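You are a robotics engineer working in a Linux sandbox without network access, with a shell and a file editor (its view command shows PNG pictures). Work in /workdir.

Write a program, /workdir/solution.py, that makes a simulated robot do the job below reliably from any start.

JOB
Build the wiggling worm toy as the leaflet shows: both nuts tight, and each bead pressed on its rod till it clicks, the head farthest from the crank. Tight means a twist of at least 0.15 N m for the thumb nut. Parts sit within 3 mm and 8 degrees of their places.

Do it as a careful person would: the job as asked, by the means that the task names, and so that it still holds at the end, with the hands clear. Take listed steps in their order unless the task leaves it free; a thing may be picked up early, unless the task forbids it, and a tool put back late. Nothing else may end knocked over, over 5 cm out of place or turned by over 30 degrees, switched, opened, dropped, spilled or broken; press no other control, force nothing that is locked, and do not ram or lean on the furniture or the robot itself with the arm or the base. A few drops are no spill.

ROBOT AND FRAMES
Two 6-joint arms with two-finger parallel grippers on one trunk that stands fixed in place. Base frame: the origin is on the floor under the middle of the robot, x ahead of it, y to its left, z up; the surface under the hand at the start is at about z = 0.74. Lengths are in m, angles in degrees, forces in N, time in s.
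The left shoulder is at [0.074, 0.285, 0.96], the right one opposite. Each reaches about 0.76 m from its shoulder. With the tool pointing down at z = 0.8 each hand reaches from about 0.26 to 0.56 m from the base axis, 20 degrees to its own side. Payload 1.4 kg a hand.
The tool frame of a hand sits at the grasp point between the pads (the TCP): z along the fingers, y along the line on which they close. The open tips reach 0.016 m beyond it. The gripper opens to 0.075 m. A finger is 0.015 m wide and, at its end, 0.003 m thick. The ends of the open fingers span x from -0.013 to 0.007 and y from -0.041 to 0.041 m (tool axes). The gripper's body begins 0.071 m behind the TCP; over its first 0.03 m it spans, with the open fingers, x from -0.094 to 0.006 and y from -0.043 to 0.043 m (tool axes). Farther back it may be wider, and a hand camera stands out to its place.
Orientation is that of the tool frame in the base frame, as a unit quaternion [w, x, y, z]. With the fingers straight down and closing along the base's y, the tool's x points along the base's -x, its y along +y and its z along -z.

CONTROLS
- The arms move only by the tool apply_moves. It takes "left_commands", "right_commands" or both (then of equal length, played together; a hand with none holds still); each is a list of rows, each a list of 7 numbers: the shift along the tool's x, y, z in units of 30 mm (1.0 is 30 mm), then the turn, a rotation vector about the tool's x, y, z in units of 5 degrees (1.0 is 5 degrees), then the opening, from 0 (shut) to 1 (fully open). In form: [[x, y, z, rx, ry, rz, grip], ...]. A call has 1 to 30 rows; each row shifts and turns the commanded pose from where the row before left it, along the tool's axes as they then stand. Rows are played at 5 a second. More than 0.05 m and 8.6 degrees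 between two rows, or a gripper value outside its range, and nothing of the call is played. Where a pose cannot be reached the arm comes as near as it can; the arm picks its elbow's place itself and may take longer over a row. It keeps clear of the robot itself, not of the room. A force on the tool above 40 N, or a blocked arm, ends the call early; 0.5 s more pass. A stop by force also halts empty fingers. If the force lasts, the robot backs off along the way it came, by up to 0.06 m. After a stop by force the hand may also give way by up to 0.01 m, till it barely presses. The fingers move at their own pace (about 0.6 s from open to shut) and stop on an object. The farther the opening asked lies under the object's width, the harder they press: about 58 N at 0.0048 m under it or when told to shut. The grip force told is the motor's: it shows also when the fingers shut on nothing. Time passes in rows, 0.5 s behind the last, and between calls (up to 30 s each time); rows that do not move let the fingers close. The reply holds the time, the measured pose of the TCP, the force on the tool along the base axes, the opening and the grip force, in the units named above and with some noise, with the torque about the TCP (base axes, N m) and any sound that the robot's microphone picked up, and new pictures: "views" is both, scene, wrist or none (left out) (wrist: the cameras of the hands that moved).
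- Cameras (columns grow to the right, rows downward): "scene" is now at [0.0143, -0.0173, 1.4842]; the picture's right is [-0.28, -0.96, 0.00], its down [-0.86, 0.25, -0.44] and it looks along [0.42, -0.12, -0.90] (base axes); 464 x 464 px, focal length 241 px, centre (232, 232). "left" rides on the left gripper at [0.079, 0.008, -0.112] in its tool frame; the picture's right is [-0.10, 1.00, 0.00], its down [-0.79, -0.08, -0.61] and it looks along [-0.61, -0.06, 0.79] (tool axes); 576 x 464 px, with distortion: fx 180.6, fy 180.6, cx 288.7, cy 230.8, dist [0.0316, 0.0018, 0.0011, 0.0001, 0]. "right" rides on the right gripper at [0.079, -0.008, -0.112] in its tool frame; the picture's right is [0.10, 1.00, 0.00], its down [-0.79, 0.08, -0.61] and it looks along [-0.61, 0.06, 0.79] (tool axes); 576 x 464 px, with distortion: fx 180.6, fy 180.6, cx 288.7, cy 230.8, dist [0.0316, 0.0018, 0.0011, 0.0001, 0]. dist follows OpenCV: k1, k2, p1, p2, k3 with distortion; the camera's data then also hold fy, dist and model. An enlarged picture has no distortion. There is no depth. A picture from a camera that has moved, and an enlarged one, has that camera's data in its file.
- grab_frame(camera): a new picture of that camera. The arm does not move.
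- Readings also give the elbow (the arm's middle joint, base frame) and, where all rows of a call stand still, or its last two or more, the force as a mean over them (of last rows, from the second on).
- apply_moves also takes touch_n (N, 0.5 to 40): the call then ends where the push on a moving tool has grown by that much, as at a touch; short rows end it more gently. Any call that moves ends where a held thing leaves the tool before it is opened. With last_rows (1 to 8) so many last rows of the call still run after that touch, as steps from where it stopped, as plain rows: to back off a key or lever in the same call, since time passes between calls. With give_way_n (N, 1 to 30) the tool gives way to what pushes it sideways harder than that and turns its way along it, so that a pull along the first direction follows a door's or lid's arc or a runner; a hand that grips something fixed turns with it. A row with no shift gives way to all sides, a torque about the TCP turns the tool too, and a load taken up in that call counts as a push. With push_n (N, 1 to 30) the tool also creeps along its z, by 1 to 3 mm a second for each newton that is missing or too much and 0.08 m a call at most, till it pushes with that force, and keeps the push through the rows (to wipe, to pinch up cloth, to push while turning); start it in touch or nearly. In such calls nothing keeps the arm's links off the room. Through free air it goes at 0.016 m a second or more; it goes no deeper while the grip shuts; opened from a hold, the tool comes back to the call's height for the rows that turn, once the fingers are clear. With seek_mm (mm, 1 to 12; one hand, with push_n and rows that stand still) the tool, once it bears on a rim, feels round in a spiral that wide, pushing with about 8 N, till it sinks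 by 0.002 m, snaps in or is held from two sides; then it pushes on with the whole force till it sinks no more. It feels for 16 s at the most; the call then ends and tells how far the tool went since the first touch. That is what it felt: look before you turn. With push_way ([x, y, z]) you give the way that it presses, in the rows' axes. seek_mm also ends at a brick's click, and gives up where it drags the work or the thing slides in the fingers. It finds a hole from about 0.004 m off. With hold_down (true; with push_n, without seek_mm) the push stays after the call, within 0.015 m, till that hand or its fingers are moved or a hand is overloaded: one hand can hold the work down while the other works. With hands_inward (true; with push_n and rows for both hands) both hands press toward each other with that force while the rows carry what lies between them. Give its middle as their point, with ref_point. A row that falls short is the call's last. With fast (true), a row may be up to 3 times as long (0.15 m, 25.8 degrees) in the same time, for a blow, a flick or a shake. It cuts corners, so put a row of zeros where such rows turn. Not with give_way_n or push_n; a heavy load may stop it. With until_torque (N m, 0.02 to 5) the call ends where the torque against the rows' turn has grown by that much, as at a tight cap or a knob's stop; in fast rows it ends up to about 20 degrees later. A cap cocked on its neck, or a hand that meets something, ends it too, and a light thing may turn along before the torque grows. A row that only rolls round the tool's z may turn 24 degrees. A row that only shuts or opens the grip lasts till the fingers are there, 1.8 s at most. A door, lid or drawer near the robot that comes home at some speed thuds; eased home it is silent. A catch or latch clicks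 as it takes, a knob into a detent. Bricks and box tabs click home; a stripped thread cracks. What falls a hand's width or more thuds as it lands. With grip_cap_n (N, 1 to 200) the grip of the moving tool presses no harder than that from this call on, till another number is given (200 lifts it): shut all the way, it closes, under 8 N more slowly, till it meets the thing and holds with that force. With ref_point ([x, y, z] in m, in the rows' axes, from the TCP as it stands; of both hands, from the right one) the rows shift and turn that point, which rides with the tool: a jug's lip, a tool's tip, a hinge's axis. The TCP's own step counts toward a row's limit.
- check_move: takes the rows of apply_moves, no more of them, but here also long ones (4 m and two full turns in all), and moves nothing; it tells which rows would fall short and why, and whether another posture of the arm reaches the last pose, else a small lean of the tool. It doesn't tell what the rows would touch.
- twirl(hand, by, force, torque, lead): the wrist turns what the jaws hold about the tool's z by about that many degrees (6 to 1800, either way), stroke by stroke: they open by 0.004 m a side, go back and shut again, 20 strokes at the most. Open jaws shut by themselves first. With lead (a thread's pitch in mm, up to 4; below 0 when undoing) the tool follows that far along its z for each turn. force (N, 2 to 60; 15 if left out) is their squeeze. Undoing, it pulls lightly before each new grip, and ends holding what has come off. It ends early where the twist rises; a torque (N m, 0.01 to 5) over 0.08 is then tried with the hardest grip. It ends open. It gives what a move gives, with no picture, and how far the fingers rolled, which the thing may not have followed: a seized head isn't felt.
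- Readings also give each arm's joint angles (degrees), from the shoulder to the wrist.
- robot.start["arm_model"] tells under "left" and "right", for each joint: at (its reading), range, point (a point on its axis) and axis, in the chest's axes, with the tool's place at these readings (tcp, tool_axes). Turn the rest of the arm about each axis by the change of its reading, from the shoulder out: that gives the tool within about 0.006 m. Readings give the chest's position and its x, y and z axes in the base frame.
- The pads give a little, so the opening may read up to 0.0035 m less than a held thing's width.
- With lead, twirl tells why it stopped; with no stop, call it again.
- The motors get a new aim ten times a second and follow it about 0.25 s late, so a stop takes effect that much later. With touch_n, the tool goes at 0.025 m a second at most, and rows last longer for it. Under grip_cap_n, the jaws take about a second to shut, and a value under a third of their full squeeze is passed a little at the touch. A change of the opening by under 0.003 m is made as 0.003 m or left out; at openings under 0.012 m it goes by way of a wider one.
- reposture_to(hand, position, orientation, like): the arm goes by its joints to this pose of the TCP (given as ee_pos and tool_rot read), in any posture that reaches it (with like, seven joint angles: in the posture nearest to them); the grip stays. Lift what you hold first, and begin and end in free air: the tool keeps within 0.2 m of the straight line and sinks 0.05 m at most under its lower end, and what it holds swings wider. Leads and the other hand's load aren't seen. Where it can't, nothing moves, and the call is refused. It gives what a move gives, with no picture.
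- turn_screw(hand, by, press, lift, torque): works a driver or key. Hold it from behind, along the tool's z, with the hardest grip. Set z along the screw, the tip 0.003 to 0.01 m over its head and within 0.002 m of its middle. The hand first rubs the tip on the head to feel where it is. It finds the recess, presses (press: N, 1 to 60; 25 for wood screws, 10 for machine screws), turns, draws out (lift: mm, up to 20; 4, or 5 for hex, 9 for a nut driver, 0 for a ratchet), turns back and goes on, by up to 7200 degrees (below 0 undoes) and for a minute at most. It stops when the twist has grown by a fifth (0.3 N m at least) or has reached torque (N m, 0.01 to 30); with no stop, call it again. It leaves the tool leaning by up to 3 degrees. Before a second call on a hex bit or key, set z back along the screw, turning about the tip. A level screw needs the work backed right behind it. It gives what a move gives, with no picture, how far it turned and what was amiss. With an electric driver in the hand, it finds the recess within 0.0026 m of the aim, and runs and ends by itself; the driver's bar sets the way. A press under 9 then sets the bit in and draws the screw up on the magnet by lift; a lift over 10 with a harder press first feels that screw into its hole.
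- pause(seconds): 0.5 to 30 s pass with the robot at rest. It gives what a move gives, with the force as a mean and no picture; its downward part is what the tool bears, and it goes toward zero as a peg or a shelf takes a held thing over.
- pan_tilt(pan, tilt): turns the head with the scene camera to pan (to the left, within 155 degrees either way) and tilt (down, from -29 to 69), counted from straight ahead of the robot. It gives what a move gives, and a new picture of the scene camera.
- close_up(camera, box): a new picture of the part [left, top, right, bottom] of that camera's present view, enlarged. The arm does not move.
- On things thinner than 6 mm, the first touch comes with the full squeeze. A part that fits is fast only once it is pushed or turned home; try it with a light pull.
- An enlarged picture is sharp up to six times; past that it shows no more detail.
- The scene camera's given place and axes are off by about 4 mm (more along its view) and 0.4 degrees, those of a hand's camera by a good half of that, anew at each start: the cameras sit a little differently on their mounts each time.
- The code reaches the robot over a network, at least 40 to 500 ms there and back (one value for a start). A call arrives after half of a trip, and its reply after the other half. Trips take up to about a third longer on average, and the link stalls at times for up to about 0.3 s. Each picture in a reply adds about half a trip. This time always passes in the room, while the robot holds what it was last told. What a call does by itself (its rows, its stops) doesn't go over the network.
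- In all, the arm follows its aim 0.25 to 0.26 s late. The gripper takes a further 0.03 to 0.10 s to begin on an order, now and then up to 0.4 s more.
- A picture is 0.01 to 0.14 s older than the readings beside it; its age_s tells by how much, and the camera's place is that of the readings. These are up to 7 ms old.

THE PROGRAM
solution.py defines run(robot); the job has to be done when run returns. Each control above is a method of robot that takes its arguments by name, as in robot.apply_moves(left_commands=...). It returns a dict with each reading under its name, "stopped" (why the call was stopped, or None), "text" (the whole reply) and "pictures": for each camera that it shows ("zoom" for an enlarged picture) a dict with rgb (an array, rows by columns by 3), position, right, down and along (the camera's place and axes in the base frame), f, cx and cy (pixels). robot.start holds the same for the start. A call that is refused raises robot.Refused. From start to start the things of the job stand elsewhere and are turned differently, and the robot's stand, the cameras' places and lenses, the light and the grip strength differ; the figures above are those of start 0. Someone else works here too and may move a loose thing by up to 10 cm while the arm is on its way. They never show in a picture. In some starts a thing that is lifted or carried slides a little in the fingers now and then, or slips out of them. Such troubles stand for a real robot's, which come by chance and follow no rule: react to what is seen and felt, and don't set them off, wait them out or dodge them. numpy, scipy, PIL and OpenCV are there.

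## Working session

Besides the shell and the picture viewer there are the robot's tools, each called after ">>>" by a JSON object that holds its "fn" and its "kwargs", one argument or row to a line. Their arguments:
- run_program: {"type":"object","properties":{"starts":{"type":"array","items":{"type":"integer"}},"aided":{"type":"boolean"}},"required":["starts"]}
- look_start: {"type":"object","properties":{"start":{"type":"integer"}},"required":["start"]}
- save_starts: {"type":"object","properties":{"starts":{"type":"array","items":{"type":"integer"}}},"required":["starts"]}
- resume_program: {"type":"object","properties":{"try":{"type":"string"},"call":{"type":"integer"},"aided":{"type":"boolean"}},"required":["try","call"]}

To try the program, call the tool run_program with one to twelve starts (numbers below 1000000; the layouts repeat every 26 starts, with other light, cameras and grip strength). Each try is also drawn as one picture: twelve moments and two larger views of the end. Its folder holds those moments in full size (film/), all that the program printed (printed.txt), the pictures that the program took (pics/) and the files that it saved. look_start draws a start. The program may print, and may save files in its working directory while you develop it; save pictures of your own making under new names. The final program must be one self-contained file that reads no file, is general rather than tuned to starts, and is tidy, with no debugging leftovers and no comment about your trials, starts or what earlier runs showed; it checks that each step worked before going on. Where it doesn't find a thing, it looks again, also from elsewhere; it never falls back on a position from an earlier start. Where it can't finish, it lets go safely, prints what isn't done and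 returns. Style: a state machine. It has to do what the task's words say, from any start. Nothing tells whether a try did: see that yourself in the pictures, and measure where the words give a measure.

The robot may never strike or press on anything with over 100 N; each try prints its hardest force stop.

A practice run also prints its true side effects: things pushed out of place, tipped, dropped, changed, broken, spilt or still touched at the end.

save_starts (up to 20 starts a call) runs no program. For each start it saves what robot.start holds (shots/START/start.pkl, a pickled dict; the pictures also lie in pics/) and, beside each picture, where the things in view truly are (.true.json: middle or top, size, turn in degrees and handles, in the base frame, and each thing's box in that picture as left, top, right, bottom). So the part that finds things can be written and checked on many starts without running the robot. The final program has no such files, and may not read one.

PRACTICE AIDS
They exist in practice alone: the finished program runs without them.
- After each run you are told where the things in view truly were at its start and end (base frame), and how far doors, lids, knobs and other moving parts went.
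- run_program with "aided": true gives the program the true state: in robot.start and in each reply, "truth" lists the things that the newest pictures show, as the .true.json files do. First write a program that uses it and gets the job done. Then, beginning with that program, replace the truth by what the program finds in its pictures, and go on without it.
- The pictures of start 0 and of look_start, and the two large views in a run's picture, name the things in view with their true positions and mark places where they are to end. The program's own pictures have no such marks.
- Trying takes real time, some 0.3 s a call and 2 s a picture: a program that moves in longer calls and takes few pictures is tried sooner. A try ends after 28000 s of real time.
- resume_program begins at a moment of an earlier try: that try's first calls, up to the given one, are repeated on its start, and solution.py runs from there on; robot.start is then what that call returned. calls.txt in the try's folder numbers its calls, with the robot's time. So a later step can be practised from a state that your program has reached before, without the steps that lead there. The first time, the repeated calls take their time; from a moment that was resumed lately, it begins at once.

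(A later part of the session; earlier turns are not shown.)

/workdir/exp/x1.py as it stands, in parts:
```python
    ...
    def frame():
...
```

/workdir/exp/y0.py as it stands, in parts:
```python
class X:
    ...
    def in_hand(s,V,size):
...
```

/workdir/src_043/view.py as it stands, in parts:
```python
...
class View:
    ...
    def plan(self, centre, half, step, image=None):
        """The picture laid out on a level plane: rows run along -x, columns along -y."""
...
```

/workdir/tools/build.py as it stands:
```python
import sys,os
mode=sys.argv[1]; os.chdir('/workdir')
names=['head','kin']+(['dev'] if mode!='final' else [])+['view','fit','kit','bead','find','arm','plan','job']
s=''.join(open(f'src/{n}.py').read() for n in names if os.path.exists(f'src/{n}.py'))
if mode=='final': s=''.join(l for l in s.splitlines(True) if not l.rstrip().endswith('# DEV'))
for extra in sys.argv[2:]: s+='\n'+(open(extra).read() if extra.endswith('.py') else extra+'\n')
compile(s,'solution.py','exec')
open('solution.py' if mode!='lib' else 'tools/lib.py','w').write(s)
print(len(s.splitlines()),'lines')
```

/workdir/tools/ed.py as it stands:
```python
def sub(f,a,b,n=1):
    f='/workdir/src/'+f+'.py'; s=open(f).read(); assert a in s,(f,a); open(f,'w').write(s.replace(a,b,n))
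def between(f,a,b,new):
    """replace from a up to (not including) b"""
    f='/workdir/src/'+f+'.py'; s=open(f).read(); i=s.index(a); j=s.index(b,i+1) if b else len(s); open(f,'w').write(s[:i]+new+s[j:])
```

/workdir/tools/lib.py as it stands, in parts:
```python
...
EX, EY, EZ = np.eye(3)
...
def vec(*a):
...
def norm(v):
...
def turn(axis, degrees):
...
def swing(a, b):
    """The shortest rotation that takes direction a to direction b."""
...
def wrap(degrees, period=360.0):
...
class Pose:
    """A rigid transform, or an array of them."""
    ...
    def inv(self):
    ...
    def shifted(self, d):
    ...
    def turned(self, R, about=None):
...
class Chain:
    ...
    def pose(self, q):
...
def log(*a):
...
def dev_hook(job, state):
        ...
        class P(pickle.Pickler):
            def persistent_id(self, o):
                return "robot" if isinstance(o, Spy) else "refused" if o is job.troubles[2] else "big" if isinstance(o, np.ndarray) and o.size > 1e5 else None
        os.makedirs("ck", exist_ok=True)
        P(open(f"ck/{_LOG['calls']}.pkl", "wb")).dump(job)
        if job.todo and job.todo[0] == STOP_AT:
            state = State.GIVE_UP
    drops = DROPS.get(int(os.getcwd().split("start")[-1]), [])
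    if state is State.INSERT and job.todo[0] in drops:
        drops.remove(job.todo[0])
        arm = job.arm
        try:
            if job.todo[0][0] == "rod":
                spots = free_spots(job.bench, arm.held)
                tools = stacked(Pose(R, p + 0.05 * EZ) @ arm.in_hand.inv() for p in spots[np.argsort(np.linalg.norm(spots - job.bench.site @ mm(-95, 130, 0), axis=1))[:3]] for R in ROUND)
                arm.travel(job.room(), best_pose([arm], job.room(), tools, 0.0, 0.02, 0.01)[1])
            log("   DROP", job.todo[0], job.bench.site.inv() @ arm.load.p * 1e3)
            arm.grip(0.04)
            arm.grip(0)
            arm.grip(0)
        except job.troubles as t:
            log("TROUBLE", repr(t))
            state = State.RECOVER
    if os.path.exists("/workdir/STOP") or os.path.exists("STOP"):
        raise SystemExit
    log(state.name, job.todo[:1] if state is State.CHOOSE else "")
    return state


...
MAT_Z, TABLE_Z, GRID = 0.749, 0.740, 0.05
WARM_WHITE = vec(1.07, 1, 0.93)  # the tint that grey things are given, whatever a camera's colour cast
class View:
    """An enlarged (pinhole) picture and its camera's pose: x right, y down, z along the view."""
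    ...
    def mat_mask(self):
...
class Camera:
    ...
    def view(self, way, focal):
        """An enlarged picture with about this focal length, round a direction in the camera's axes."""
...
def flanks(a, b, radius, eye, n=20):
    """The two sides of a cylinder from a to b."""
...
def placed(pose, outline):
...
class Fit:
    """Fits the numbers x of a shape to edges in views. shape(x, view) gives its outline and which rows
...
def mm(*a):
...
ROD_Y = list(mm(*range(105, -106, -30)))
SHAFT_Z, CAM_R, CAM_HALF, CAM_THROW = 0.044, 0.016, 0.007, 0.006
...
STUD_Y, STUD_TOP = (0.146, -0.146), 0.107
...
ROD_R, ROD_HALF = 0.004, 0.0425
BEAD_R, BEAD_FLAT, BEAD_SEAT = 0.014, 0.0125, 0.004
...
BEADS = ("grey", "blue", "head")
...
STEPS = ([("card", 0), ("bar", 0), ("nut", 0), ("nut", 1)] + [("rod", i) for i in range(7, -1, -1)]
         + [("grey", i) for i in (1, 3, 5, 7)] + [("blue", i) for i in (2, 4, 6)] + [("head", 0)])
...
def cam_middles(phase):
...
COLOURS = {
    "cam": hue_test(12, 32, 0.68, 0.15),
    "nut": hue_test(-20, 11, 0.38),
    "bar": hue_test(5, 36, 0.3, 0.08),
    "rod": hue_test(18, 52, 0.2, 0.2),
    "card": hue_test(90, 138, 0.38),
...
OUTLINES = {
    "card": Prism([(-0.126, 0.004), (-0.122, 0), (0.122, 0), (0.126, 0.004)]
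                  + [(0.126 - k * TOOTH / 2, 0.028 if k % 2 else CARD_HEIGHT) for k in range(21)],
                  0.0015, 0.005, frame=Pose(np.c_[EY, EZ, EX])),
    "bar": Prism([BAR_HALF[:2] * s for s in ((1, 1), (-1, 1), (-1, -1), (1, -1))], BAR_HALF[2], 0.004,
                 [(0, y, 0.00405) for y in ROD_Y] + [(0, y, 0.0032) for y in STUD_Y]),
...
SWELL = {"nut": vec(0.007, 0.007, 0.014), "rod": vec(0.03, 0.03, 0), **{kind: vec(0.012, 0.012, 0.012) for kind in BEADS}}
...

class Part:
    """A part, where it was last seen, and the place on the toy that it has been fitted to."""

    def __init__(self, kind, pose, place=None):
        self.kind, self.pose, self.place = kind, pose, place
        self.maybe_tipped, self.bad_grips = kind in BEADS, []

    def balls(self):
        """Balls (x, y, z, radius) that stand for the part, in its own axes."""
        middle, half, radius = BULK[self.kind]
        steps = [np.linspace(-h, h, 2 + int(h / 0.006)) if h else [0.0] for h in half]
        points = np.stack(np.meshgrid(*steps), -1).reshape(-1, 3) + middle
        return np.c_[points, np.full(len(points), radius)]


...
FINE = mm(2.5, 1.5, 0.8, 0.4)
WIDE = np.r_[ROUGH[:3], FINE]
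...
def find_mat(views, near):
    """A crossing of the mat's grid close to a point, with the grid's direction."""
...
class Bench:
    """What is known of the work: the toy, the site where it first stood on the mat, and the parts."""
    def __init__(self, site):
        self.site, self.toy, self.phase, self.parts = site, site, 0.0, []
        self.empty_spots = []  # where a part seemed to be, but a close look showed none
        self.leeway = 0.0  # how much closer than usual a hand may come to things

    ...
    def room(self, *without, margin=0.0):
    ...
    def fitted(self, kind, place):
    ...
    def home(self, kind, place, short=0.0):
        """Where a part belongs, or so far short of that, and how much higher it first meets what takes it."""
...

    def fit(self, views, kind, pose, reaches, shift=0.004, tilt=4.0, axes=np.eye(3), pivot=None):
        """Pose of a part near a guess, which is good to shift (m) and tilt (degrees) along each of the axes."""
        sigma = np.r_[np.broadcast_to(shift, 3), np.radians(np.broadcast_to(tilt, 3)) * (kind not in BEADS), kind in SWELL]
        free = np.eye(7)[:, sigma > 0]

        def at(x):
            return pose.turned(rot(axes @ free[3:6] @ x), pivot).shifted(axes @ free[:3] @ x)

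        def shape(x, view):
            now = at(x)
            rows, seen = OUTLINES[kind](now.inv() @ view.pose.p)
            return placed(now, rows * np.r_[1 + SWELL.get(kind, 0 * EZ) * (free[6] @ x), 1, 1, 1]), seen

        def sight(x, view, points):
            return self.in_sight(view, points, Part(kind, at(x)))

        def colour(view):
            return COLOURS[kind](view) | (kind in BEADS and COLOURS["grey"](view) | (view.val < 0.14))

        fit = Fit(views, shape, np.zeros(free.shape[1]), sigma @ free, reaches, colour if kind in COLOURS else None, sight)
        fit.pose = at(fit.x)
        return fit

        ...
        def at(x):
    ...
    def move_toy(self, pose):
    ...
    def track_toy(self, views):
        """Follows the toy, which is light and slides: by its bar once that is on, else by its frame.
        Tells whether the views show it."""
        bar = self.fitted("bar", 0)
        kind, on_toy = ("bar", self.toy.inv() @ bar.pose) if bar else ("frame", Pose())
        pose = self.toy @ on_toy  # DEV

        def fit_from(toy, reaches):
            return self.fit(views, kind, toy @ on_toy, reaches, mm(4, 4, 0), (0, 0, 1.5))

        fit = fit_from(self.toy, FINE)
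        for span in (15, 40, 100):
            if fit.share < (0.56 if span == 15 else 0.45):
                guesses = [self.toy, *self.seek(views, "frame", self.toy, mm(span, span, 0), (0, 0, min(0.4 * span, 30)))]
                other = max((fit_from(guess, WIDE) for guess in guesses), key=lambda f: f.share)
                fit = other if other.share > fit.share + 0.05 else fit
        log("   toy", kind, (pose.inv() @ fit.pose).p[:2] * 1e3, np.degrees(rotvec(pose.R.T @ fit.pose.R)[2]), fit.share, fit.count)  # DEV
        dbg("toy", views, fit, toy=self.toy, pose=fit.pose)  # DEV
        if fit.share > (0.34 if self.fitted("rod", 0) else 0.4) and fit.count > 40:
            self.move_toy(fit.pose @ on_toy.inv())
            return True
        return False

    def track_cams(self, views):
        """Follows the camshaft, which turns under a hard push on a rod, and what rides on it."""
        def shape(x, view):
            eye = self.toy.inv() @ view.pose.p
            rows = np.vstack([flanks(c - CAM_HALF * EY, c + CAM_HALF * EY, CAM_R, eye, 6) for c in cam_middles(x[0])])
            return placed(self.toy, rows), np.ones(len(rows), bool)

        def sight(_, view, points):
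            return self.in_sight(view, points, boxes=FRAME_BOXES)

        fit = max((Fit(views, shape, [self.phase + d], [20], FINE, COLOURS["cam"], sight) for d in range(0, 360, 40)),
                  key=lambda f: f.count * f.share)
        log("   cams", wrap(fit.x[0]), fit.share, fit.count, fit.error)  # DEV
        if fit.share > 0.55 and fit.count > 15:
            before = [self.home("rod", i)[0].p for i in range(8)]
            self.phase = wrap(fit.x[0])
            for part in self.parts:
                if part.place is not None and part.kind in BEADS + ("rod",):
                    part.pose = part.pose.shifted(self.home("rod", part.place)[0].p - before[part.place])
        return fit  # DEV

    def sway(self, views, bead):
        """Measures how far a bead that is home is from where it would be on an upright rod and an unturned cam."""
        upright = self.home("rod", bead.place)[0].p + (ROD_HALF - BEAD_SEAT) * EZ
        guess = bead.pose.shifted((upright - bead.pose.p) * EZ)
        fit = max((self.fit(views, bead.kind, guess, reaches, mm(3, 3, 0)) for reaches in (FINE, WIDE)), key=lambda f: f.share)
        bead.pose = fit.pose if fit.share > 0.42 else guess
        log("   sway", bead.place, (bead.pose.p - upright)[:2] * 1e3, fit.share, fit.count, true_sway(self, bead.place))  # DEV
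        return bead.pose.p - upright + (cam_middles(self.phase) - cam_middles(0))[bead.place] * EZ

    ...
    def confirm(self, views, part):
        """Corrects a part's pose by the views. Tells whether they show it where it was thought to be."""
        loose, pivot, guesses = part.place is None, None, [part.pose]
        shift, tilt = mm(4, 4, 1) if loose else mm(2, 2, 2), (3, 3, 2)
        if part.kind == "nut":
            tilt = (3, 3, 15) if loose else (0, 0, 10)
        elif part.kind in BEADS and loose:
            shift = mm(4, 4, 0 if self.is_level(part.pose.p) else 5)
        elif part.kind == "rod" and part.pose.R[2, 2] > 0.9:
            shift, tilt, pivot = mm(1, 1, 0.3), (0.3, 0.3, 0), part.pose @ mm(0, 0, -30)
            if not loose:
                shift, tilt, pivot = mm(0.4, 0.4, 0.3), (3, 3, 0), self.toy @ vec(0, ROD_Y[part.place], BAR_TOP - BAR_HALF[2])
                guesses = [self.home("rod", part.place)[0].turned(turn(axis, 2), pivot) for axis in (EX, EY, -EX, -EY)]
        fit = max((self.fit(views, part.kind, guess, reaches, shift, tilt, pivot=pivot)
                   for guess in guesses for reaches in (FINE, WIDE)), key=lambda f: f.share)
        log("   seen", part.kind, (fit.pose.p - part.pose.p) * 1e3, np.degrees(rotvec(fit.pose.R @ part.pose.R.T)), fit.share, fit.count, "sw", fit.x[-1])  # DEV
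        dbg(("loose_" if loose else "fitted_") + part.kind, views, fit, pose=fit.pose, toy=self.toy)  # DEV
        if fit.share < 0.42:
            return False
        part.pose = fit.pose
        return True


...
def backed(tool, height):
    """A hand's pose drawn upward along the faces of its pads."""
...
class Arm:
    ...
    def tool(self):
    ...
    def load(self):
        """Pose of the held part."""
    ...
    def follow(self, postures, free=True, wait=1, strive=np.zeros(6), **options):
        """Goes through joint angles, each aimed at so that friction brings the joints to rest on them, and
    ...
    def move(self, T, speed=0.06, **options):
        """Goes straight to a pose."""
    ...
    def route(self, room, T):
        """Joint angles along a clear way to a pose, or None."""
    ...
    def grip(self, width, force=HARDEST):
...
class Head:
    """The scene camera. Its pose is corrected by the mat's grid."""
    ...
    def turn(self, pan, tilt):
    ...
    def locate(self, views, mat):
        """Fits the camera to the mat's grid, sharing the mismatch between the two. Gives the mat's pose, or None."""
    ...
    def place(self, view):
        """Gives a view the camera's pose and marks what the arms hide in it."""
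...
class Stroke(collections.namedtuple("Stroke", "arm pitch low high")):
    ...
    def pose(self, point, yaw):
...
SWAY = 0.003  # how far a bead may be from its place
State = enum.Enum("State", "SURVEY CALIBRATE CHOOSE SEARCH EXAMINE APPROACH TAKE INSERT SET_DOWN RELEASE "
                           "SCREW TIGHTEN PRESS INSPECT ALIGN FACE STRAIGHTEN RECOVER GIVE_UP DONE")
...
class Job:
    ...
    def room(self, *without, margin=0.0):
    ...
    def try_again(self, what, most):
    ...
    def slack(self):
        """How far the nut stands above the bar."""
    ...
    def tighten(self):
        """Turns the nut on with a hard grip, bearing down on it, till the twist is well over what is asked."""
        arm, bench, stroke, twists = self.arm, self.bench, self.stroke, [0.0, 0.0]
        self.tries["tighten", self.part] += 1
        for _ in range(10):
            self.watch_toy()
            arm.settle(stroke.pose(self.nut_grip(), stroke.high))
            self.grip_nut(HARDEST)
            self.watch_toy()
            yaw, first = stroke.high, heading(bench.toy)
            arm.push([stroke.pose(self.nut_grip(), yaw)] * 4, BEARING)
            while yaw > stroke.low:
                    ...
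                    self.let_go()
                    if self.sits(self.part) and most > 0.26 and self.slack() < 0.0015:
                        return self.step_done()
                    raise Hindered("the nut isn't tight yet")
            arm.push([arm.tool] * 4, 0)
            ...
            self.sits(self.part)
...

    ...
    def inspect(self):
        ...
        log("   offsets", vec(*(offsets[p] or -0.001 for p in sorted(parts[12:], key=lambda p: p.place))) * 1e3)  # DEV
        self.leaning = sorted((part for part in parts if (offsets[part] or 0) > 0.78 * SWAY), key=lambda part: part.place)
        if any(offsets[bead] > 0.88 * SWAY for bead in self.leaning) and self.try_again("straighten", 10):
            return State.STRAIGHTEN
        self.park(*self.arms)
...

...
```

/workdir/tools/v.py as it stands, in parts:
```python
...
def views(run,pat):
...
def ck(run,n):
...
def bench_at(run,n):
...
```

```bash
cd /workdir && sed -n 1,100p src/view.py; ls runs/046_start248/pics | sort -n | head -30; cat runs/046_start248/pics/005_zoom.json
```

```text
# ---------------------------------------------------------------- pictures
MAT_Z, TABLE_Z, GRID = 0.749, 0.740, 0.05
WARM_WHITE = vec(1.07, 1, 0.93)  # the tint that grey things are given, whatever a camera's colour cast


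class View:
    """An enlarged (pinhole) picture and its camera's pose: x right, y down, z along the view."""

    def __init__(self, picture, gain=1.0):
        self.rgb = np.clip(np.asarray(picture["rgb"]) * gain + 0.5, 0, 255).astype(np.uint8)
        self.h, self.w = self.rgb.shape[:2]
        self.f = float(picture["f"])
        self.c = vec(picture["cx"], picture["cy"]) - 0.5
        u, _, vt = np.linalg.svd(np.array([picture[k] for k in ("right", "down", "along")]).T)
        self.told = Pose(u @ vt, picture["position"])
        self.pose = self.told
        self.img = cv2.GaussianBlur(self.rgb.astype(np.float32), (0, 0), 0.7)
        self.hue, self.sat, self.val = cv2.split(cv2.cvtColor(self.img / 255, cv2.COLOR_RGB2HSV))
        self.blocked = np.zeros((self.h, self.w), np.float32)

    def project(self, X):
        c = (np.asarray(X, float) - self.pose.p) @ self.pose.R
        return self.f * c[..., :2] / np.maximum(c[..., 2:], 1e-4) + self.c

    def rays(self, uv):
        xy = (np.asarray(uv, float) - self.c) / self.f
        d = np.concatenate([xy, np.ones_like(xy[..., :1])], -1) @ self.pose.R.T
        return d / np.linalg.norm(d, axis=-1, keepdims=True)

    def on_level(self, uv, z):
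        d = self.rays(uv)
        return self.pose.p + d * (z - self.pose.p[2]) / np.minimum(d[..., 2:], -1e-3)

    def scale(self, X):
        """Pixels per metre at a point."""
        return self.f / np.maximum((np.asarray(X) - self.pose.p) @ self.pose.R[:, 2], 1e-3)

    def inside(self, uv, margin=2.0):
        uv = np.asarray(uv)
        return np.all((uv >= margin) & (uv <= vec(self.w, self.h) - 1 - margin), -1)

    def sample(self, uv, image=None):
        image = self.img if image is None else image
        uv = np.clip(uv, 0, vec(self.w, self.h) - 1.001)
        i = uv.astype(int)
        x, y, fx, fy = i[..., 0], i[..., 1], (uv - i)[..., 0], (uv - i)[..., 1]
        if image.ndim == 3:
            fx, fy = fx[..., None], fy[..., None]
        return ((image[y, x] * (1 - fx) + image[y, x + 1] * fx) * (1 - fy)
                + (image[y + 1, x] * (1 - fx) + image[y + 1, x + 1] * fx) * fy)

    def block(self, points):
        """Marks what a convex piece of the robot with these corners hides."""
        hull = cv2.convexHull(np.clip(self.project(points), -2e4, 2e4).round().astype(np.int32))
        cv2.fillConvexPoly(self.blocked, hull, 1.0)
        cv2.polylines(self.blocked, [hull], True, 1.0, 7)

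    def mat_mask(self):
        return (self.hue > 118) & (self.hue < 185) & (self.sat > 0.16) & (self.sat < 0.62) & (self.val > 0.1)


class Camera:
    def __init__(self, robot, name):
        picture = robot.start["pictures"][name]
        self.robot, self.name, self.first = robot, name, View(picture)
        grey = self.first.img[(self.first.val > 0.15) & (self.first.val < 0.92) & ~self.first.mat_mask()] + 0.1
        self.gain = WARM_WHITE / np.median(grey / grey[:, 1:2], 0)

    def view(self, way, focal):
        """An enlarged picture with about this focal length, round a direction in the camera's axes."""
        size = vec(self.first.w, self.first.h)
        half = size / 2 * np.clip(self.first.f / focal, 1 / 6, 0.98)
        middle = self.first.c + self.first.f * way[:2] / max(way[2], 0.2 * norm(way))
        middle = np.clip(middle, half + 1, size - half - 1)
        box = [round(float(x), 2) for x in (*(middle - half), *(middle + half))]
        return View(self.robot.close_up(camera=self.name, box=box)["pictures"]["zoom"], self.gain)


def shrink(mask, n):
    return cv2.erode(mask.astype(np.uint8), cv2.getStructuringElement(cv2.MORPH_ELLIPSE, (2 * n + 1,) * 2)) > 0


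def grow(mask, n):
    return ~shrink(~mask, n)


def grid_points(view):
    """Points on the mat's printed lines: places, normals (pixels) and how much ink they hold."""
    ok = shrink(grow(shrink(view.mat_mask(), 1), 3), 7)
    grey = np.log(view.img[..., 0] + view.img[..., 1] + view.img[..., 2] + 10)
    g = cv2.GaussianBlur(grey, (0, 0), 1.1)
    gx, gy = (cv2.Sobel(g, -1, *k, scale=0.125) for k in ((1, 0), (0, 1)))
    xx, yy, xy = (cv2.Sobel(g, -1, *k, scale=0.25) for k in ((2, 0), (0, 2), (1, 1)))
    curve = np.hypot((xx - yy) / 2, xy) - (xx + yy) / 2
    a, b = (cv2.GaussianBlur(t, (0, 0), 2.5) for t in (2 * gx * gy, gx * gx - gy * gy))
    power = cv2.GaussianBlur(gx * gx + gy * gy, (0, 0), 2.5)
    theta = np.arctan2(a, b) / 2
    nx, ny = np.cos(theta), np.sin(theta)
000_left.json
000_left.png
000_right.json
000_right.png
000_scene.json
000_scene.png
004_scene.json
004_scene.png
005_zoom.json
005_zoom.png
006_zoom.json
006_zoom.png
007_zoom.json
007_zoom.png
008_zoom.json
008_zoom.png
009_zoom.json
009_zoom.png
010_zoom.json
010_zoom.png
011_zoom.json
011_zoom.png
015_zoom.json
015_zoom.png
017_zoom.json
017_zoom.png
018_zoom.json
018_zoom.png
021_zoom.json
021_zoom.png
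{"position": [0.0246, -0.0, 1.492], "right": [-0.0002, -1.0, 0.0], "down": [-0.8391, 0.0001, -0.5439], "along": [0.5439, -0.0001, -0.8391], "f": 456.2, "cx": 233.2, "cy": 233.2, "age_s": 0.035}
```

```bash
cd /workdir/tools && cat > e1.py <<'E'
from ed import *
sub('find','''        self.empty_spots = []  # where''','''        self.tight_nuts = []
        self.empty_spots = []  # where''')
sub('find','''    def fit(self, views, kind, pose, reaches, shift=0.004, tilt=4.0, axes=np.eye(3), pivot=None):
        """Pose of a part near a guess, which is good to shift (m) and tilt (degrees) along each of the axes."""''',
'''    def fit(self, views, kind, pose, reaches, shift=0.004, tilt=4.0, axes=np.eye(3), pivot=None, nuts=()):
        """Pose of a part near a guess, which is good to shift (m) and tilt (degrees) along each of the axes.
        The part may bear nuts, at poses in its own axes."""''')
sub('find','''            now = at(x)
            rows, seen = OUTLINES[kind](now.inv() @ view.pose.p)
            return placed(now, rows * np.r_[1 + SWELL.get(kind, 0 * EZ) * (free[6] @ x), 1, 1, 1]), seen
''','''            now = at(x)
            pieces = [outline_of(kind, now, view, free[6] @ x)] + [outline_of("nut", now @ nut, view) for nut in nuts]
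            return [np.concatenate(column) for column in zip(*pieces)]
''')
sub('find','''            return COLOURS[kind](view) | (kind in BEADS and COLOURS["grey"](view) | (view.val < 0.14))
''','''            in_shade = kind in BEADS and COLOURS["grey"](view) | (view.val < 0.14)
            return COLOURS[kind](view) | in_shade | (bool(nuts) and COLOURS["nut"](view))
''')
sub('kit','''

class Part:''','''

def outline_of(kind, pose, view, swell=0.0):
    """A part's outline, and which of its rows face a view's camera."""
    rows, seen = OUTLINES[kind](pose.inv() @ view.pose.p)
    return placed(pose, rows * np.r_[1 + swell * SWELL.get(kind, 0 * EZ), 1, 1, 1]), seen


class Part:''')
sub('find','''        """Follows the toy, which is light and slides: by its bar once that is on, else by its frame.
''','''        """Follows the toy, which is light and slides: by its bar and tight nuts once these are on, else by its frame.
''')
sub('find','''            return self.fit(views, kind, toy @ on_toy, reaches, mm(4, 4, 0), (0, 0, 1.5))
''','''            nuts = [bar.pose.inv() @ nut.pose for nut in self.tight_nuts]
            return self.fit(views, kind, toy @ on_toy, reaches, mm(4, 4, 0), (0, 0, 1.5), nuts=nuts)
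''')
sub('find','''        """Measures how far a bead that is home is from where it would be on an upright rod and an unturned cam."""
        upright = self.home("rod", bead.place)[0].p + (ROD_HALF - BEAD_SEAT) * EZ
''','''        """Measures how far a bead that is home is from where it would be on an upright rod and an unturned cam.
        The bar has play on its studs, so that place is reckoned from the nuts."""
        upright = self.home("rod", bead.place)[0].p + (ROD_HALF - BEAD_SEAT) * EZ
        upright[:2] = sum((1 + ROD_Y[bead.place] / STUD_Y[nut.place]) / 2 * nut.pose.p[:2] for nut in self.tight_nuts)
''')
sub('find','''        if part.kind == "nut":
            tilt = (3, 3, 15) if loose else (0, 0, 10)
''','''        if part in self.tight_nuts or (part.kind == "bar" and self.tight_nuts):
            shift, tilt, guesses = mm(1, 1, 0), (0, 0, 3), [Pose(part.pose.R, self.home(part.kind, part.place)[0].p)]
        elif part.kind == "nut":
            tilt = (3, 3, 15) if loose else (0, 0, 10)
''')
sub('job','''self.slack() < 0.0015:
''','''self.slack() < 0.0015:
                        bench.tight_nuts.append(self.part)
''')
E
python3 e1.py; cd ..; python3 tools/build.py lib; cd tools; cat > b2.py <<'E'
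from v import *
import lib,json,io,contextlib
from PIL import Image
lib.log=lambda *a:None
with contextlib.redirect_stdout(io.StringIO()): from end46 import D
np.set_printoptions(precision=2)
def pic(f,gain=1.0):
    J=json.load(open(f[:-4]+'.json')); J['rgb']=np.array(Image.open(f).convert('RGB')); return View(J,gain)
ALL=[]
for s,t in D.items():
    r=f'/workdir/runs/046_start{s}'; first=pic(r+'/pics/000_scene.png')
    grey=first.img[(first.val>0.15)&(first.val<0.92)&~first.mat_mask()]+0.1; gain=WARM_WHITE/np.median(grey/grey[:,1:2],0)
    fs=sorted(glob.glob(r+'/pics/*_zoom.png'),key=lambda f:int(os.path.basename(f).split('_')[0]))
    S=[pic(f,gain) for f in fs[1:7]]
    P=np.array(t.split(),float).reshape(-1,3)/1e3; n=P[10:12]; n=n[np.argsort(-n[:,1])]
    toy=Pose(swing(EY,n[0]-n[1]),vec(*P[0][:2],MAT_Z))
    H=Head.__new__(Head); H.pose=S[0].told; H.place=lambda v:setattr(v,'pose',H.pose) or v
    mat=H.locate(S,find_mat(S,toy.p))
    sq=[f for f in fs[-30:] if Image.open(f).size==(464,464)][-2:]
    V=[H.place(pic(f,gain)) for f in sq]
    b=Bench(toy)
    for k,p in STEPS: b.parts.append(Part(k,b.home(k,p)[0],p))
    b.track_toy(V); b.track_toy(V); b.tight_nuts=[b.fitted('nut',k) for k in (0,1)]
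    for nut in b.tight_nuts:
        nut.pose=max((b.fit(V,'nut',nut.pose.turned(turn(EZ,a)),WIDE,mm(2,2,0),(0,0,15)) for a in (0,10,20)),key=lambda f:f.share).pose
    b.track_toy(V); b.track_cams(V)
    for nut in b.tight_nuts: b.confirm(V,nut)
    sw=np.array([b.sway(V,p) for p in sorted(b.parts[12:],key=lambda p:p.place)])@b.toy.R*1e3
    print(s,'phase %.1f'%b.phase,np.linalg.norm(sw,axis=1))
    L=(P[12:]-n.mean(0))@toy.R*1e3
    for p in L:
        i=int(round((105-p[1])/30)); e=sw[i,:2]-(p[0],p[1]-105+30*i); ALL.append((i,*e)); print('    ',i,sw[i],e)
A=np.array(ALL); print(A[:,1:].mean(0),A[:,1:].std(0)); print('head',A[A[:,0]==0,1:].mean(0),A[A[:,0]==0,1:].std(0))
for k,I in (('grey',(1,3,5,7)),('blue',(2,4,6))): m=np.isin(A[:,0],I); print(k,m.sum(),A[m,1:].mean(0),A[m,1:].std(0))
E
python3 b2.py
```

```text
2768 lines
248 phase -4.2 [2.77 0.46 2.61 1.87 1.21 1.12 2.44 1.06]
     0 [ 2.72 -0.54 -0.02] [ 0.   -0.53]
     3 [ 1.71 -0.76  0.02] [-0.4  -0.75]
     2 [ 0.13 -2.58  0.39] [-0.16 -0.58]
     1 [ 0.27 -0.05  0.37] [-0.25 -0.05]
249 phase 4.6 [2.06 0.52 0.8  2.43 2.11 3.1  1.79 0.6 ]
     0 [-1.95 -0.66 -0.02] [0.48 0.31]
     7 [-0.   -0.43 -0.43] [-0.42 -0.42]
     4 [-0.72 -1.93  0.43] [-0.05  0.06]
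     1 [ 0.17 -0.24 -0.43] [-0.1  -0.24]
250 phase 9.9 [1.17 1.68 1.09 2.65 3.4  1.76 1.59 3.01]
     0 [-1.14 -0.26 -0.09] [-0.14 -0.26]
     5 [ 0.72 -1.36  0.85] [-0.28 -0.36]
     2 [-0.58 -0.34 -0.85] [ 0.42 -0.34]
     7 [ 2.36 -1.61 -0.94] [ 0.36 -0.61]
251 phase -2.4 [0.96 0.7  2.36 1.69 1.59 1.45 1.43 3.05]
     0 [-0.34 -0.9  -0.01] [-0.05  0.1 ]
     3 [ 1.66 -0.31  0.01] [-0.44  0.71]
     2 [-2.2  -0.84  0.22] [0.5  0.14]
     5 [-0.19 -1.42 -0.22] [0.13 0.58]
253 phase 0.6 [1.07 1.8  1.81 1.42 1.32 2.15 1.08 2.01]
     0 [-1.06 -0.07 -0.  ] [ 0.5  -0.11]
     5 [0.84 1.97 0.05] [-0.57 -0.  ]
     4 [1.05 0.8  0.06] [ 0.25 -0.19]
     7 [-1.78 -0.93 -0.06] [-0.33  0.06]
254 phase -5.6 [1.78 3.09 1.77 1.75 1.35 2.55 0.46 0.61]
     0 [ 1.77 -0.08 -0.03] [0.36 0.9 ]
     1 [-0.18 -3.04  0.49] [-0.35  0.92]
     4 [ 0.56 -1.12 -0.49] [-0.29  0.93]
     7 [-0.18 -0.31  0.49] [ 0.28 -0.25]
255 phase 2.3 [1.77 2.9  1.9  1.89 1.43 2.4  1.29 1.8 ]
     0 [-1.75 -0.32 -0.  ] [-0.03  0.69]
     1 [-1.36 -2.56 -0.21] [0.13 0.45]
     2 [-1.81 -0.53 -0.2 ] [0.49 0.48]
     5 [-0.71 -2.28  0.2 ] [-0.04  0.72]
256 phase 4.5 [0.66 0.84 1.79 1.88 1.98 2.45 0.2  2.6 ]
     0 [-0.66 -0.04 -0.02] [0.21 0.92]
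     1 [ 0.71 -0.15 -0.42] [1.19 0.83]
     2 [ 0.63 -1.63 -0.4 ] [0.75 0.36]
     3 [ 1.87 -0.1   0.02] [ 0.57 -0.08]
257 phase -1.8 [1.29 0.8  1.53 2.47 2.04 2.21 2.56 1.8 ]
     0 [-1.28 -0.09 -0.  ] [ 0.14 -0.11]
     3 [ 2.44 -0.37  0.  ] [-0.21 -0.35]
     2 [-1.33 -0.73  0.17] [-0.29 -0.74]
     5 [ 2.04  0.83 -0.17] [-0.   -0.15]
258 phase 0.8 [1.51 1.35 1.92 0.78 1.61 1.39 1.01 1.71]
     0 [-1.28  0.79 -0.  ] [1.36 0.09]
     1 [-0.46 -1.27 -0.07] [0.51 0.13]
     4 [1.14 1.13 0.07] [0.74 0.66]
     3 [-0.29  0.73  0.  ] [0.07 0.2 ]
260 phase 4.7 [1.36 2.14 0.85 1.63 2.43 2.08 1.96 2.31]
     0 [-1.22 -0.6  -0.02] [0.78 0.4 ]
     3 [ 1.52 -0.58  0.02] [0.52 0.42]
     4 [-2.39  0.16  0.44] [0.61 0.16]
     5 [ 2.01 -0.32  0.42] [ 1.01 -0.32]
261 phase 0.1 [1.58 1.51 3.09 2.46 1.98 1.35 2.68 3.06]
     0 [ 1.44 -0.66 -0.  ] [0.43 0.29]
     1 [-1.29 -0.78 -0.01] [-0.01  0.23]
     6 [-2.63 -0.52 -0.  ] [0.05 0.57]
     5 [ 1.05 -0.85  0.01] [0.45 0.15]
[0.18 0.13] [0.44 0.46]
head [0.34 0.22] [0.41 0.43]
grey 24 [0.08 0.08] [0.45 0.45]
blue 12 [0.25 0.13] [0.37 0.49]
```

```bash
cd /workdir && for r in runs/043_start{130,131,208,216,234,236,243,247,252,259}; do echo $r; grep " cams " $r/log.txt | awk '{printf "%.1f(%.2f,%d) ", $4,$5,$6}'; echo; done
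```

```text
runs/043_start130
3.2(0.69,54) 2.8(0.78,61) 2.6(0.78,75) 2.3(0.65,62) 2.4(0.63,38) 1.9(0.67,48) 3.8(0.69,50) -7.3(0.64,27) 2.0(0.75,63) 2.0(0.68,57) 2.5(0.71,60) 
runs/043_start131
-5.4(0.41,22) 7.4(0.42,28) 3.6(0.52,34) 5.8(0.52,44) 4.8(0.46,26) 4.7(0.41,27) 4.4(0.50,27) -7.4(0.50,22) -6.7(0.43,26) -6.7(0.45,27) -6.3(0.48,29) -6.2(0.43,26) 
runs/043_start208
13.5(0.57,34) -3.9(0.77,60) -4.8(0.78,61) 0.8(0.72,68) 4.3(0.70,46) 2.7(0.58,42) 4.8(0.82,54) -1.7(0.70,33) 3.3(0.74,53) 2.2(0.69,50) 13.9(0.61,44) 5.8(0.92,88) 5.6(0.94,90) 2.3(0.60,43) 
runs/043_start216
0.3(0.85,82) 1.8(0.76,55) 2.9(0.95,57) 3.9(0.73,66) 6.1(0.59,26) 2.6(0.63,42) -16.9(0.53,32) 7.3(0.78,42) 3.8(0.68,56) 4.2(0.71,58) 4.3(0.81,66) 4.3(0.79,65) 4.1(0.76,62) 
runs/043_start234
-0.9(0.62,41) 0.6(0.87,52) -3.9(0.67,52) -4.2(0.47,37) -9.5(0.68,45) -4.7(0.62,37) -5.7(0.61,44) -10.3(0.77,39) -3.8(0.63,53) -7.3(0.95,80) -7.3(0.94,79) -6.7(0.89,75) 
runs/043_start236
1.3(0.52,22) -3.6(0.65,39) -5.6(0.79,52) 0.5(0.72,52) 7.1(0.55,33) 2.1(0.88,53) -1.3(0.77,51) -0.4(0.71,30) -0.3(0.69,50) -0.4(0.74,53) -0.5(0.71,51) 
runs/043_start243
-1.1(0.55,23) -1.5(0.98,53) -4.0(0.73,44) -3.6(0.77,46) 3.8(0.95,37) 3.8(0.67,56) 3.7(0.69,33) 2.4(0.98,47) 2.4(0.97,70) 2.2(0.94,66) 2.6(0.97,69) 2.5(0.96,68) 2.6(0.97,69) 2.1(0.99,71) 2.8(0.97,68) 
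runs/043_start247
0.1(0.98,59) 0.8(0.80,53) -1.0(0.82,64) -0.5(0.65,51) -0.1(0.90,79) -6.0(0.91,82) -8.1(0.77,51) -6.5(0.72,52) -7.4(0.93,64) -7.3(0.93,64) -7.2(0.93,64) -7.2(0.94,65) -7.2(0.93,64) -8.0(0.94,65) -8.0(0.94,65) 
runs/043_start252
-5.8(0.50,42) 7.7(0.67,48) -8.6(0.36,22) 8.8(0.50,21) -7.7(0.58,35) 4.5(0.64,42) -7.5(0.52,28) -7.9(0.38,25) 7.0(0.57,40) 7.0(0.57,40) 7.8(0.53,37) 7.8(0.43,30) 8.2(0.51,36) 
runs/043_start259
-1.3(0.94,89) -0.3(0.83,45) -5.1(0.82,79) -0.5(0.67,64) 1.9(0.71,35) 1.3(0.78,56) 1.1(0.79,57) 0.8(0.92,88) 2.1(0.96,81) 0.9(1.00,84) 2.2(0.99,83) 1.8(0.88,74) 
```

```bash
cd /workdir/tools && cat > e1.py <<'E'
from ed import *
sub('find','''            rows = np.vstack([flanks(c - CAM_HALF * EY, c + CAM_HALF * EY, CAM_R, eye, 6) for c in cam_middles(x[0])])
''','''            middles = cam_middles(x[0]) + (x[1], 0, x[2])
            rows = np.vstack([flanks(c - CAM_HALF * EY, c + CAM_HALF * EY, CAM_R, eye, 6) for c in middles])
''')
sub('find','''        fit = max((Fit(views, shape, [self.phase + d], [20], FINE, COLOURS["cam"], sight) for d in range(0, 360, 40)),
                  key=lambda f: f.count * f.share)
''','''        fit = max((Fit(views, shape, [self.phase + d, 0, 0], [20, *mm(1, 0.5)], FINE, COLOURS["cam"], sight)
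                   for d in range(0, 360, 40)), key=lambda f: f.count * f.share)
''')
sub('find','fit.share, fit.count, fit.error)  # DEV','fit.share, fit.count, fit.x[1:] * 1e3)  # DEV')
E
python3 e1.py; cd ..; python3 tools/build.py lib; cd tools; cat > b3.py <<'E'
from v import *
import lib,re
lib.log=lambda *a:None
Bench.tight_nuts=[]
for d in sorted(glob.glob('/workdir/runs/'+sys.argv[1])):
    run=os.path.basename(d); s=''
    for l in open(d+'/log.txt'):
        m=re.match(r'\[(\d+) \d+\] +cams',l)
        if not m: continue
        n=int(m[1]); V,e=views(run,f'{n:04d}_toy'); b=bench_at(run,n)
        b.move_toy(e['toy']); b.track_toy(V)
        F=b.track_cams(V); s+=f'{wrap(F.x[0]):.1f}({F.share:.2f}) '
    print(run[-3:],s)
E
python3 b3.py '043_*'; python3 b2.py | grep -v "^  "
```

```text
2769 lines
130 7.3(0.90) 5.7(0.92) 6.7(0.93) 6.3(0.77) 7.0(0.85) 6.6(0.88) 7.0(0.81) 6.9(0.81) 6.8(0.95) 6.9(0.93) 6.5(0.92) 
131 1.0(0.78) 0.8(0.80) -1.1(0.94) -0.5(0.98) -0.1(0.62) -1.9(0.80) -1.4(0.83) -1.5(0.86) -1.3(0.98) -1.3(0.98) -1.4(0.97) -1.3(1.00) 
157 
248 phase -3.9 [2.77 0.45 2.61 1.87 1.2  1.1  2.44 1.05]
249 phase 8.8 [2.03 0.95 0.9  2.39 2.32 3.07 1.82 1.  ]
250 phase 4.2 [1.21 1.81 1.   2.69 3.38 1.77 1.62 2.55]
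251 phase -1.7 [0.96 0.71 2.31 1.69 1.53 1.44 1.43 3.06]
253 phase 1.6 [1.06 1.73 1.75 1.42 1.28 2.14 1.07 1.96]
254 phase -5.6 [1.78 3.09 1.77 1.75 1.35 2.55 0.46 0.61]
255 phase 2.8 [1.76 2.89 1.87 1.89 1.41 2.41 1.29 1.8 ]
256 phase -0.1 [0.67 0.38 1.65 1.89 2.23 2.35 0.21 2.74]
257 phase 2.5 [1.29 0.74 1.33 2.47 1.83 1.99 2.56 1.54]
258 phase 1.4 [1.5  1.34 1.89 0.78 1.59 1.37 1.01 1.69]
260 phase 8.9 [1.34 2.07 0.97 1.6  2.73 1.97 1.94 2.44]
261 phase 0.2 [1.58 1.5  3.09 2.46 1.97 1.34 2.68 3.06]
[0.16 0.13] [0.4  0.46]
head [0.34 0.22] [0.41 0.43]
grey 24 [0.06 0.09] [0.39 0.44]
blue 12 [0.19 0.13] [0.32 0.5 ]Traceback (most recent call last):
  File "/workdir/tools/b3.py", line 10, in <module>
    n=int(m[1]); V,e=views(run,f'{n:04d}_toy'); b=bench_at(run,n)
                     ~~~~~^^^^^^^^^^^^^^^^^^^^
  File "/workdir/tools/v.py", line 6, in views
    f=sorted(glob.glob(f'/workdir/runs/{run}/dbg/*{pat}*.pkl'))[0]
      ~~~~~~~~~~~~~~~~~~~~~~~~~~~~~~~~~~~~~~~~~~~~~~~~~~~~~~~~~^^^
IndexError: list index out of range
```

```bash
cd /workdir && for f in $(grep -l "ALIGN" runs/0[234]*/log.txt); do echo $f; awk '/ALIGN/{printf "\n  ALIGN "} /ALIGN/{a=1} /INSPECT/{a=0} a&&/ cams /{printf "%.0f ", $4} a&&/pressed/{printf "[F=%s] ", $4} /inspect phase/{printf " I(%.0f)", $5}' $f; echo; done 2>/dev/null | cut -c1-250
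```

```text
runs/026_start12/log.txt

  ALIGN -9 [F=4] -9 
runs/039_start172/log.txt
 I(6) I(26)
  ALIGN 6 [F=4] 5  I(5) I(5) I(6) I(7) I(6) I(6) I(6) I(6) I(6) I(6) I(6)
runs/043_start208/log.txt
 I(3) I(2) I(14)
  ALIGN 6 [F=4] 6  I(2)
```

```bash
cd /workdir/tools && cat > e1.py <<'E'
from ed import *
between('job','        self.leaning = sorted(','            return State.STRAIGHTEN','''        limit = (0.78 + 0.01 * self.tries["straighten"]) * SWAY  # leaves room for the measure's error
        self.leaning = sorted((part for part in parts if (offsets[part] or 0) > limit), key=lambda part: part.place)
        if self.leaning and self.try_again("straighten", 20):
''')
between('dev','    if state is State.INSERT and job.todo[0] in drops','    if os.path.exists("/workdir/STOP")','''    if state is State.INSERT and job.todo[0] in drops:
        drops.remove(job.todo[0])
        arm = job.arm
        try:
            way = arm.route(job.room(), backed(job.plan.goal @ arm.in_hand.inv(), 0.05))
            arm.follow(way[:int(len(way) * np.random.uniform(0.2, 0.65))])
            log("   DROP", job.todo[0], job.bench.site.inv() @ arm.load.p * 1e3)
            held, arm.held = arm.held, None
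            arm.grip(0.05)
            arm.grip(0.05)
            arm.move(arm.tool.shifted(0.02 * EZ))
            arm.grip(0)
            arm.held = held
            arm.grip(0)
        except job.troubles as t:
            log("TROUBLE", repr(t))
            state = State.RECOVER
''')
E
python3 e1.py; cd ..; python3 tools/build.py lib; cd tools; cat > b4.py <<'E'
from v import *
import lib,re
LAST=[]
lib.log=lambda *a:LAST.append(a)
for d in sorted(glob.glob('/workdir/runs/'+sys.argv[1])):
    run=os.path.basename(d); R=[]
    cks=sorted(int(os.path.basename(f)[:-4]) for f in glob.glob(d+'/ck/*.pkl'))
    for f in sorted(glob.glob(d+'/dbg/*_toy.pkl'))[::2]:
        n=int(os.path.basename(f)[:4]); J=ck(run,max(k for k in cks if k<=n)); b=J.bench
        tight=[b.fitted('nut',k) for k in (0,1) if ('nut',k) not in J.todo]
        if not tight: continue
        V,e=views(run,f'{n:04d}_toy'); out=[]
        for t in ([],tight):
            b.tight_nuts=t; b.move_toy(e['toy']); ok=b.track_toy(V); out.append((ok,b.toy,LAST[-1][-2]))
        dd=(out[0][1].inv()@out[1][1]).p*1e3
        R.append((out[0][2],out[1][2],dd[0],dd[1]))
        if not out[1][0] or norm(dd)>1.5: print('   ',n,out[0][0],out[1][0],np.array(R[-1]))
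    if R: R=np.array(R); print(run,len(R),'share old/new min',R[:,:2].min(0),'mean',R[:,:2].mean(0),'diff sd',R[:,2:].std(0))
E
python3 b4.py '043_*'
```

```text
2772 linesTraceback (most recent call last):
  File "/workdir/tools/b4.py", line 9, in <module>
    n=int(os.path.basename(f)[:4]); J=ck(run,max(k for k in cks if k<=n)); b=J.bench
                                             ~~~^^^^^^^^^^^^^^^^^^^^^^^^
ValueError: max() iterable argument is empty
```

```bash
cd /workdir/tools && ls ../runs/043_start130/ck | head -3; ls ../runs/043_start130/dbg | head -3; sed -i 's/        n=int(os.path.basename(f)\[:4\]); J=ck/        n=int(os.path.basename(f)[:4])\n        if n<cks[0]: continue\n        J=ck/' b4.py; python3 b4.py '043_*'
```

```text
1007.pkl
1027.pkl
1034.pkl
0010_survey.pkl
0041_toy.pkl
0049_search.pkl
043_start130 72 share old/new min [0.52 0.57] mean [0.71 0.76] diff sd [0.02 0.12]
043_start131 63 share old/new min [0.55 0.59] mean [0.69 0.7 ] diff sd [0.03 0.09]
043_start157 24 share old/new min [0.73 0.76] mean [0.81 0.82] diff sd [0.01 0.02]
043_start208 62 share old/new min [0.56 0.64] mean [0.7  0.75] diff sd [0.02 0.11]
043_start216 63 share old/new min [0.52 0.6 ] mean [0.68 0.72] diff sd [0.02 0.23]
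043_start234 64 share old/new min [0.5  0.57] mean [0.67 0.71] diff sd [0.04 0.11]
043_start236 60 share old/new min [0.53 0.58] mean [0.68 0.73] diff sd [0.02 0.07]
043_start243 75 share old/new min [0.52 0.59] mean [0.68 0.71] diff sd [0.04 0.1 ]
043_start247 65 share old/new min [0.57 0.55] mean [0.68 0.74] diff sd [0.02 0.17]
043_start252 65 share old/new min [0.46 0.47] mean [0.68 0.72] diff sd [0.04 0.1 ]
043_start259 58 share old/new min [0.53 0.58] mean [0.69 0.73] diff sd [0.03 0.16]
```

```bash
cd /workdir && cp -r src src_047 && python3 tools/build.py dev 'DROPS={263:[("rod",5)],266:[("nut",1)],270:[("grey",3)],272:[("rod",0),("head",0)]}' && python3 tools/names.py solution.py; rm -rf runs/04[0-5]_*/pics runs/03*/pics; df -h . | tail -1
```

```text
2774 lines
undefined set()
unused ['calibrate', 'recover', 'choose', 'screw', 'set_down', '__getattr__', '__matmul__', 'approach', '__call__', 'release', 'persistent_load', 'persistent_id', '__getitem__', 'give_up']
/dev/vda        252G   16G   66G  20% /
```

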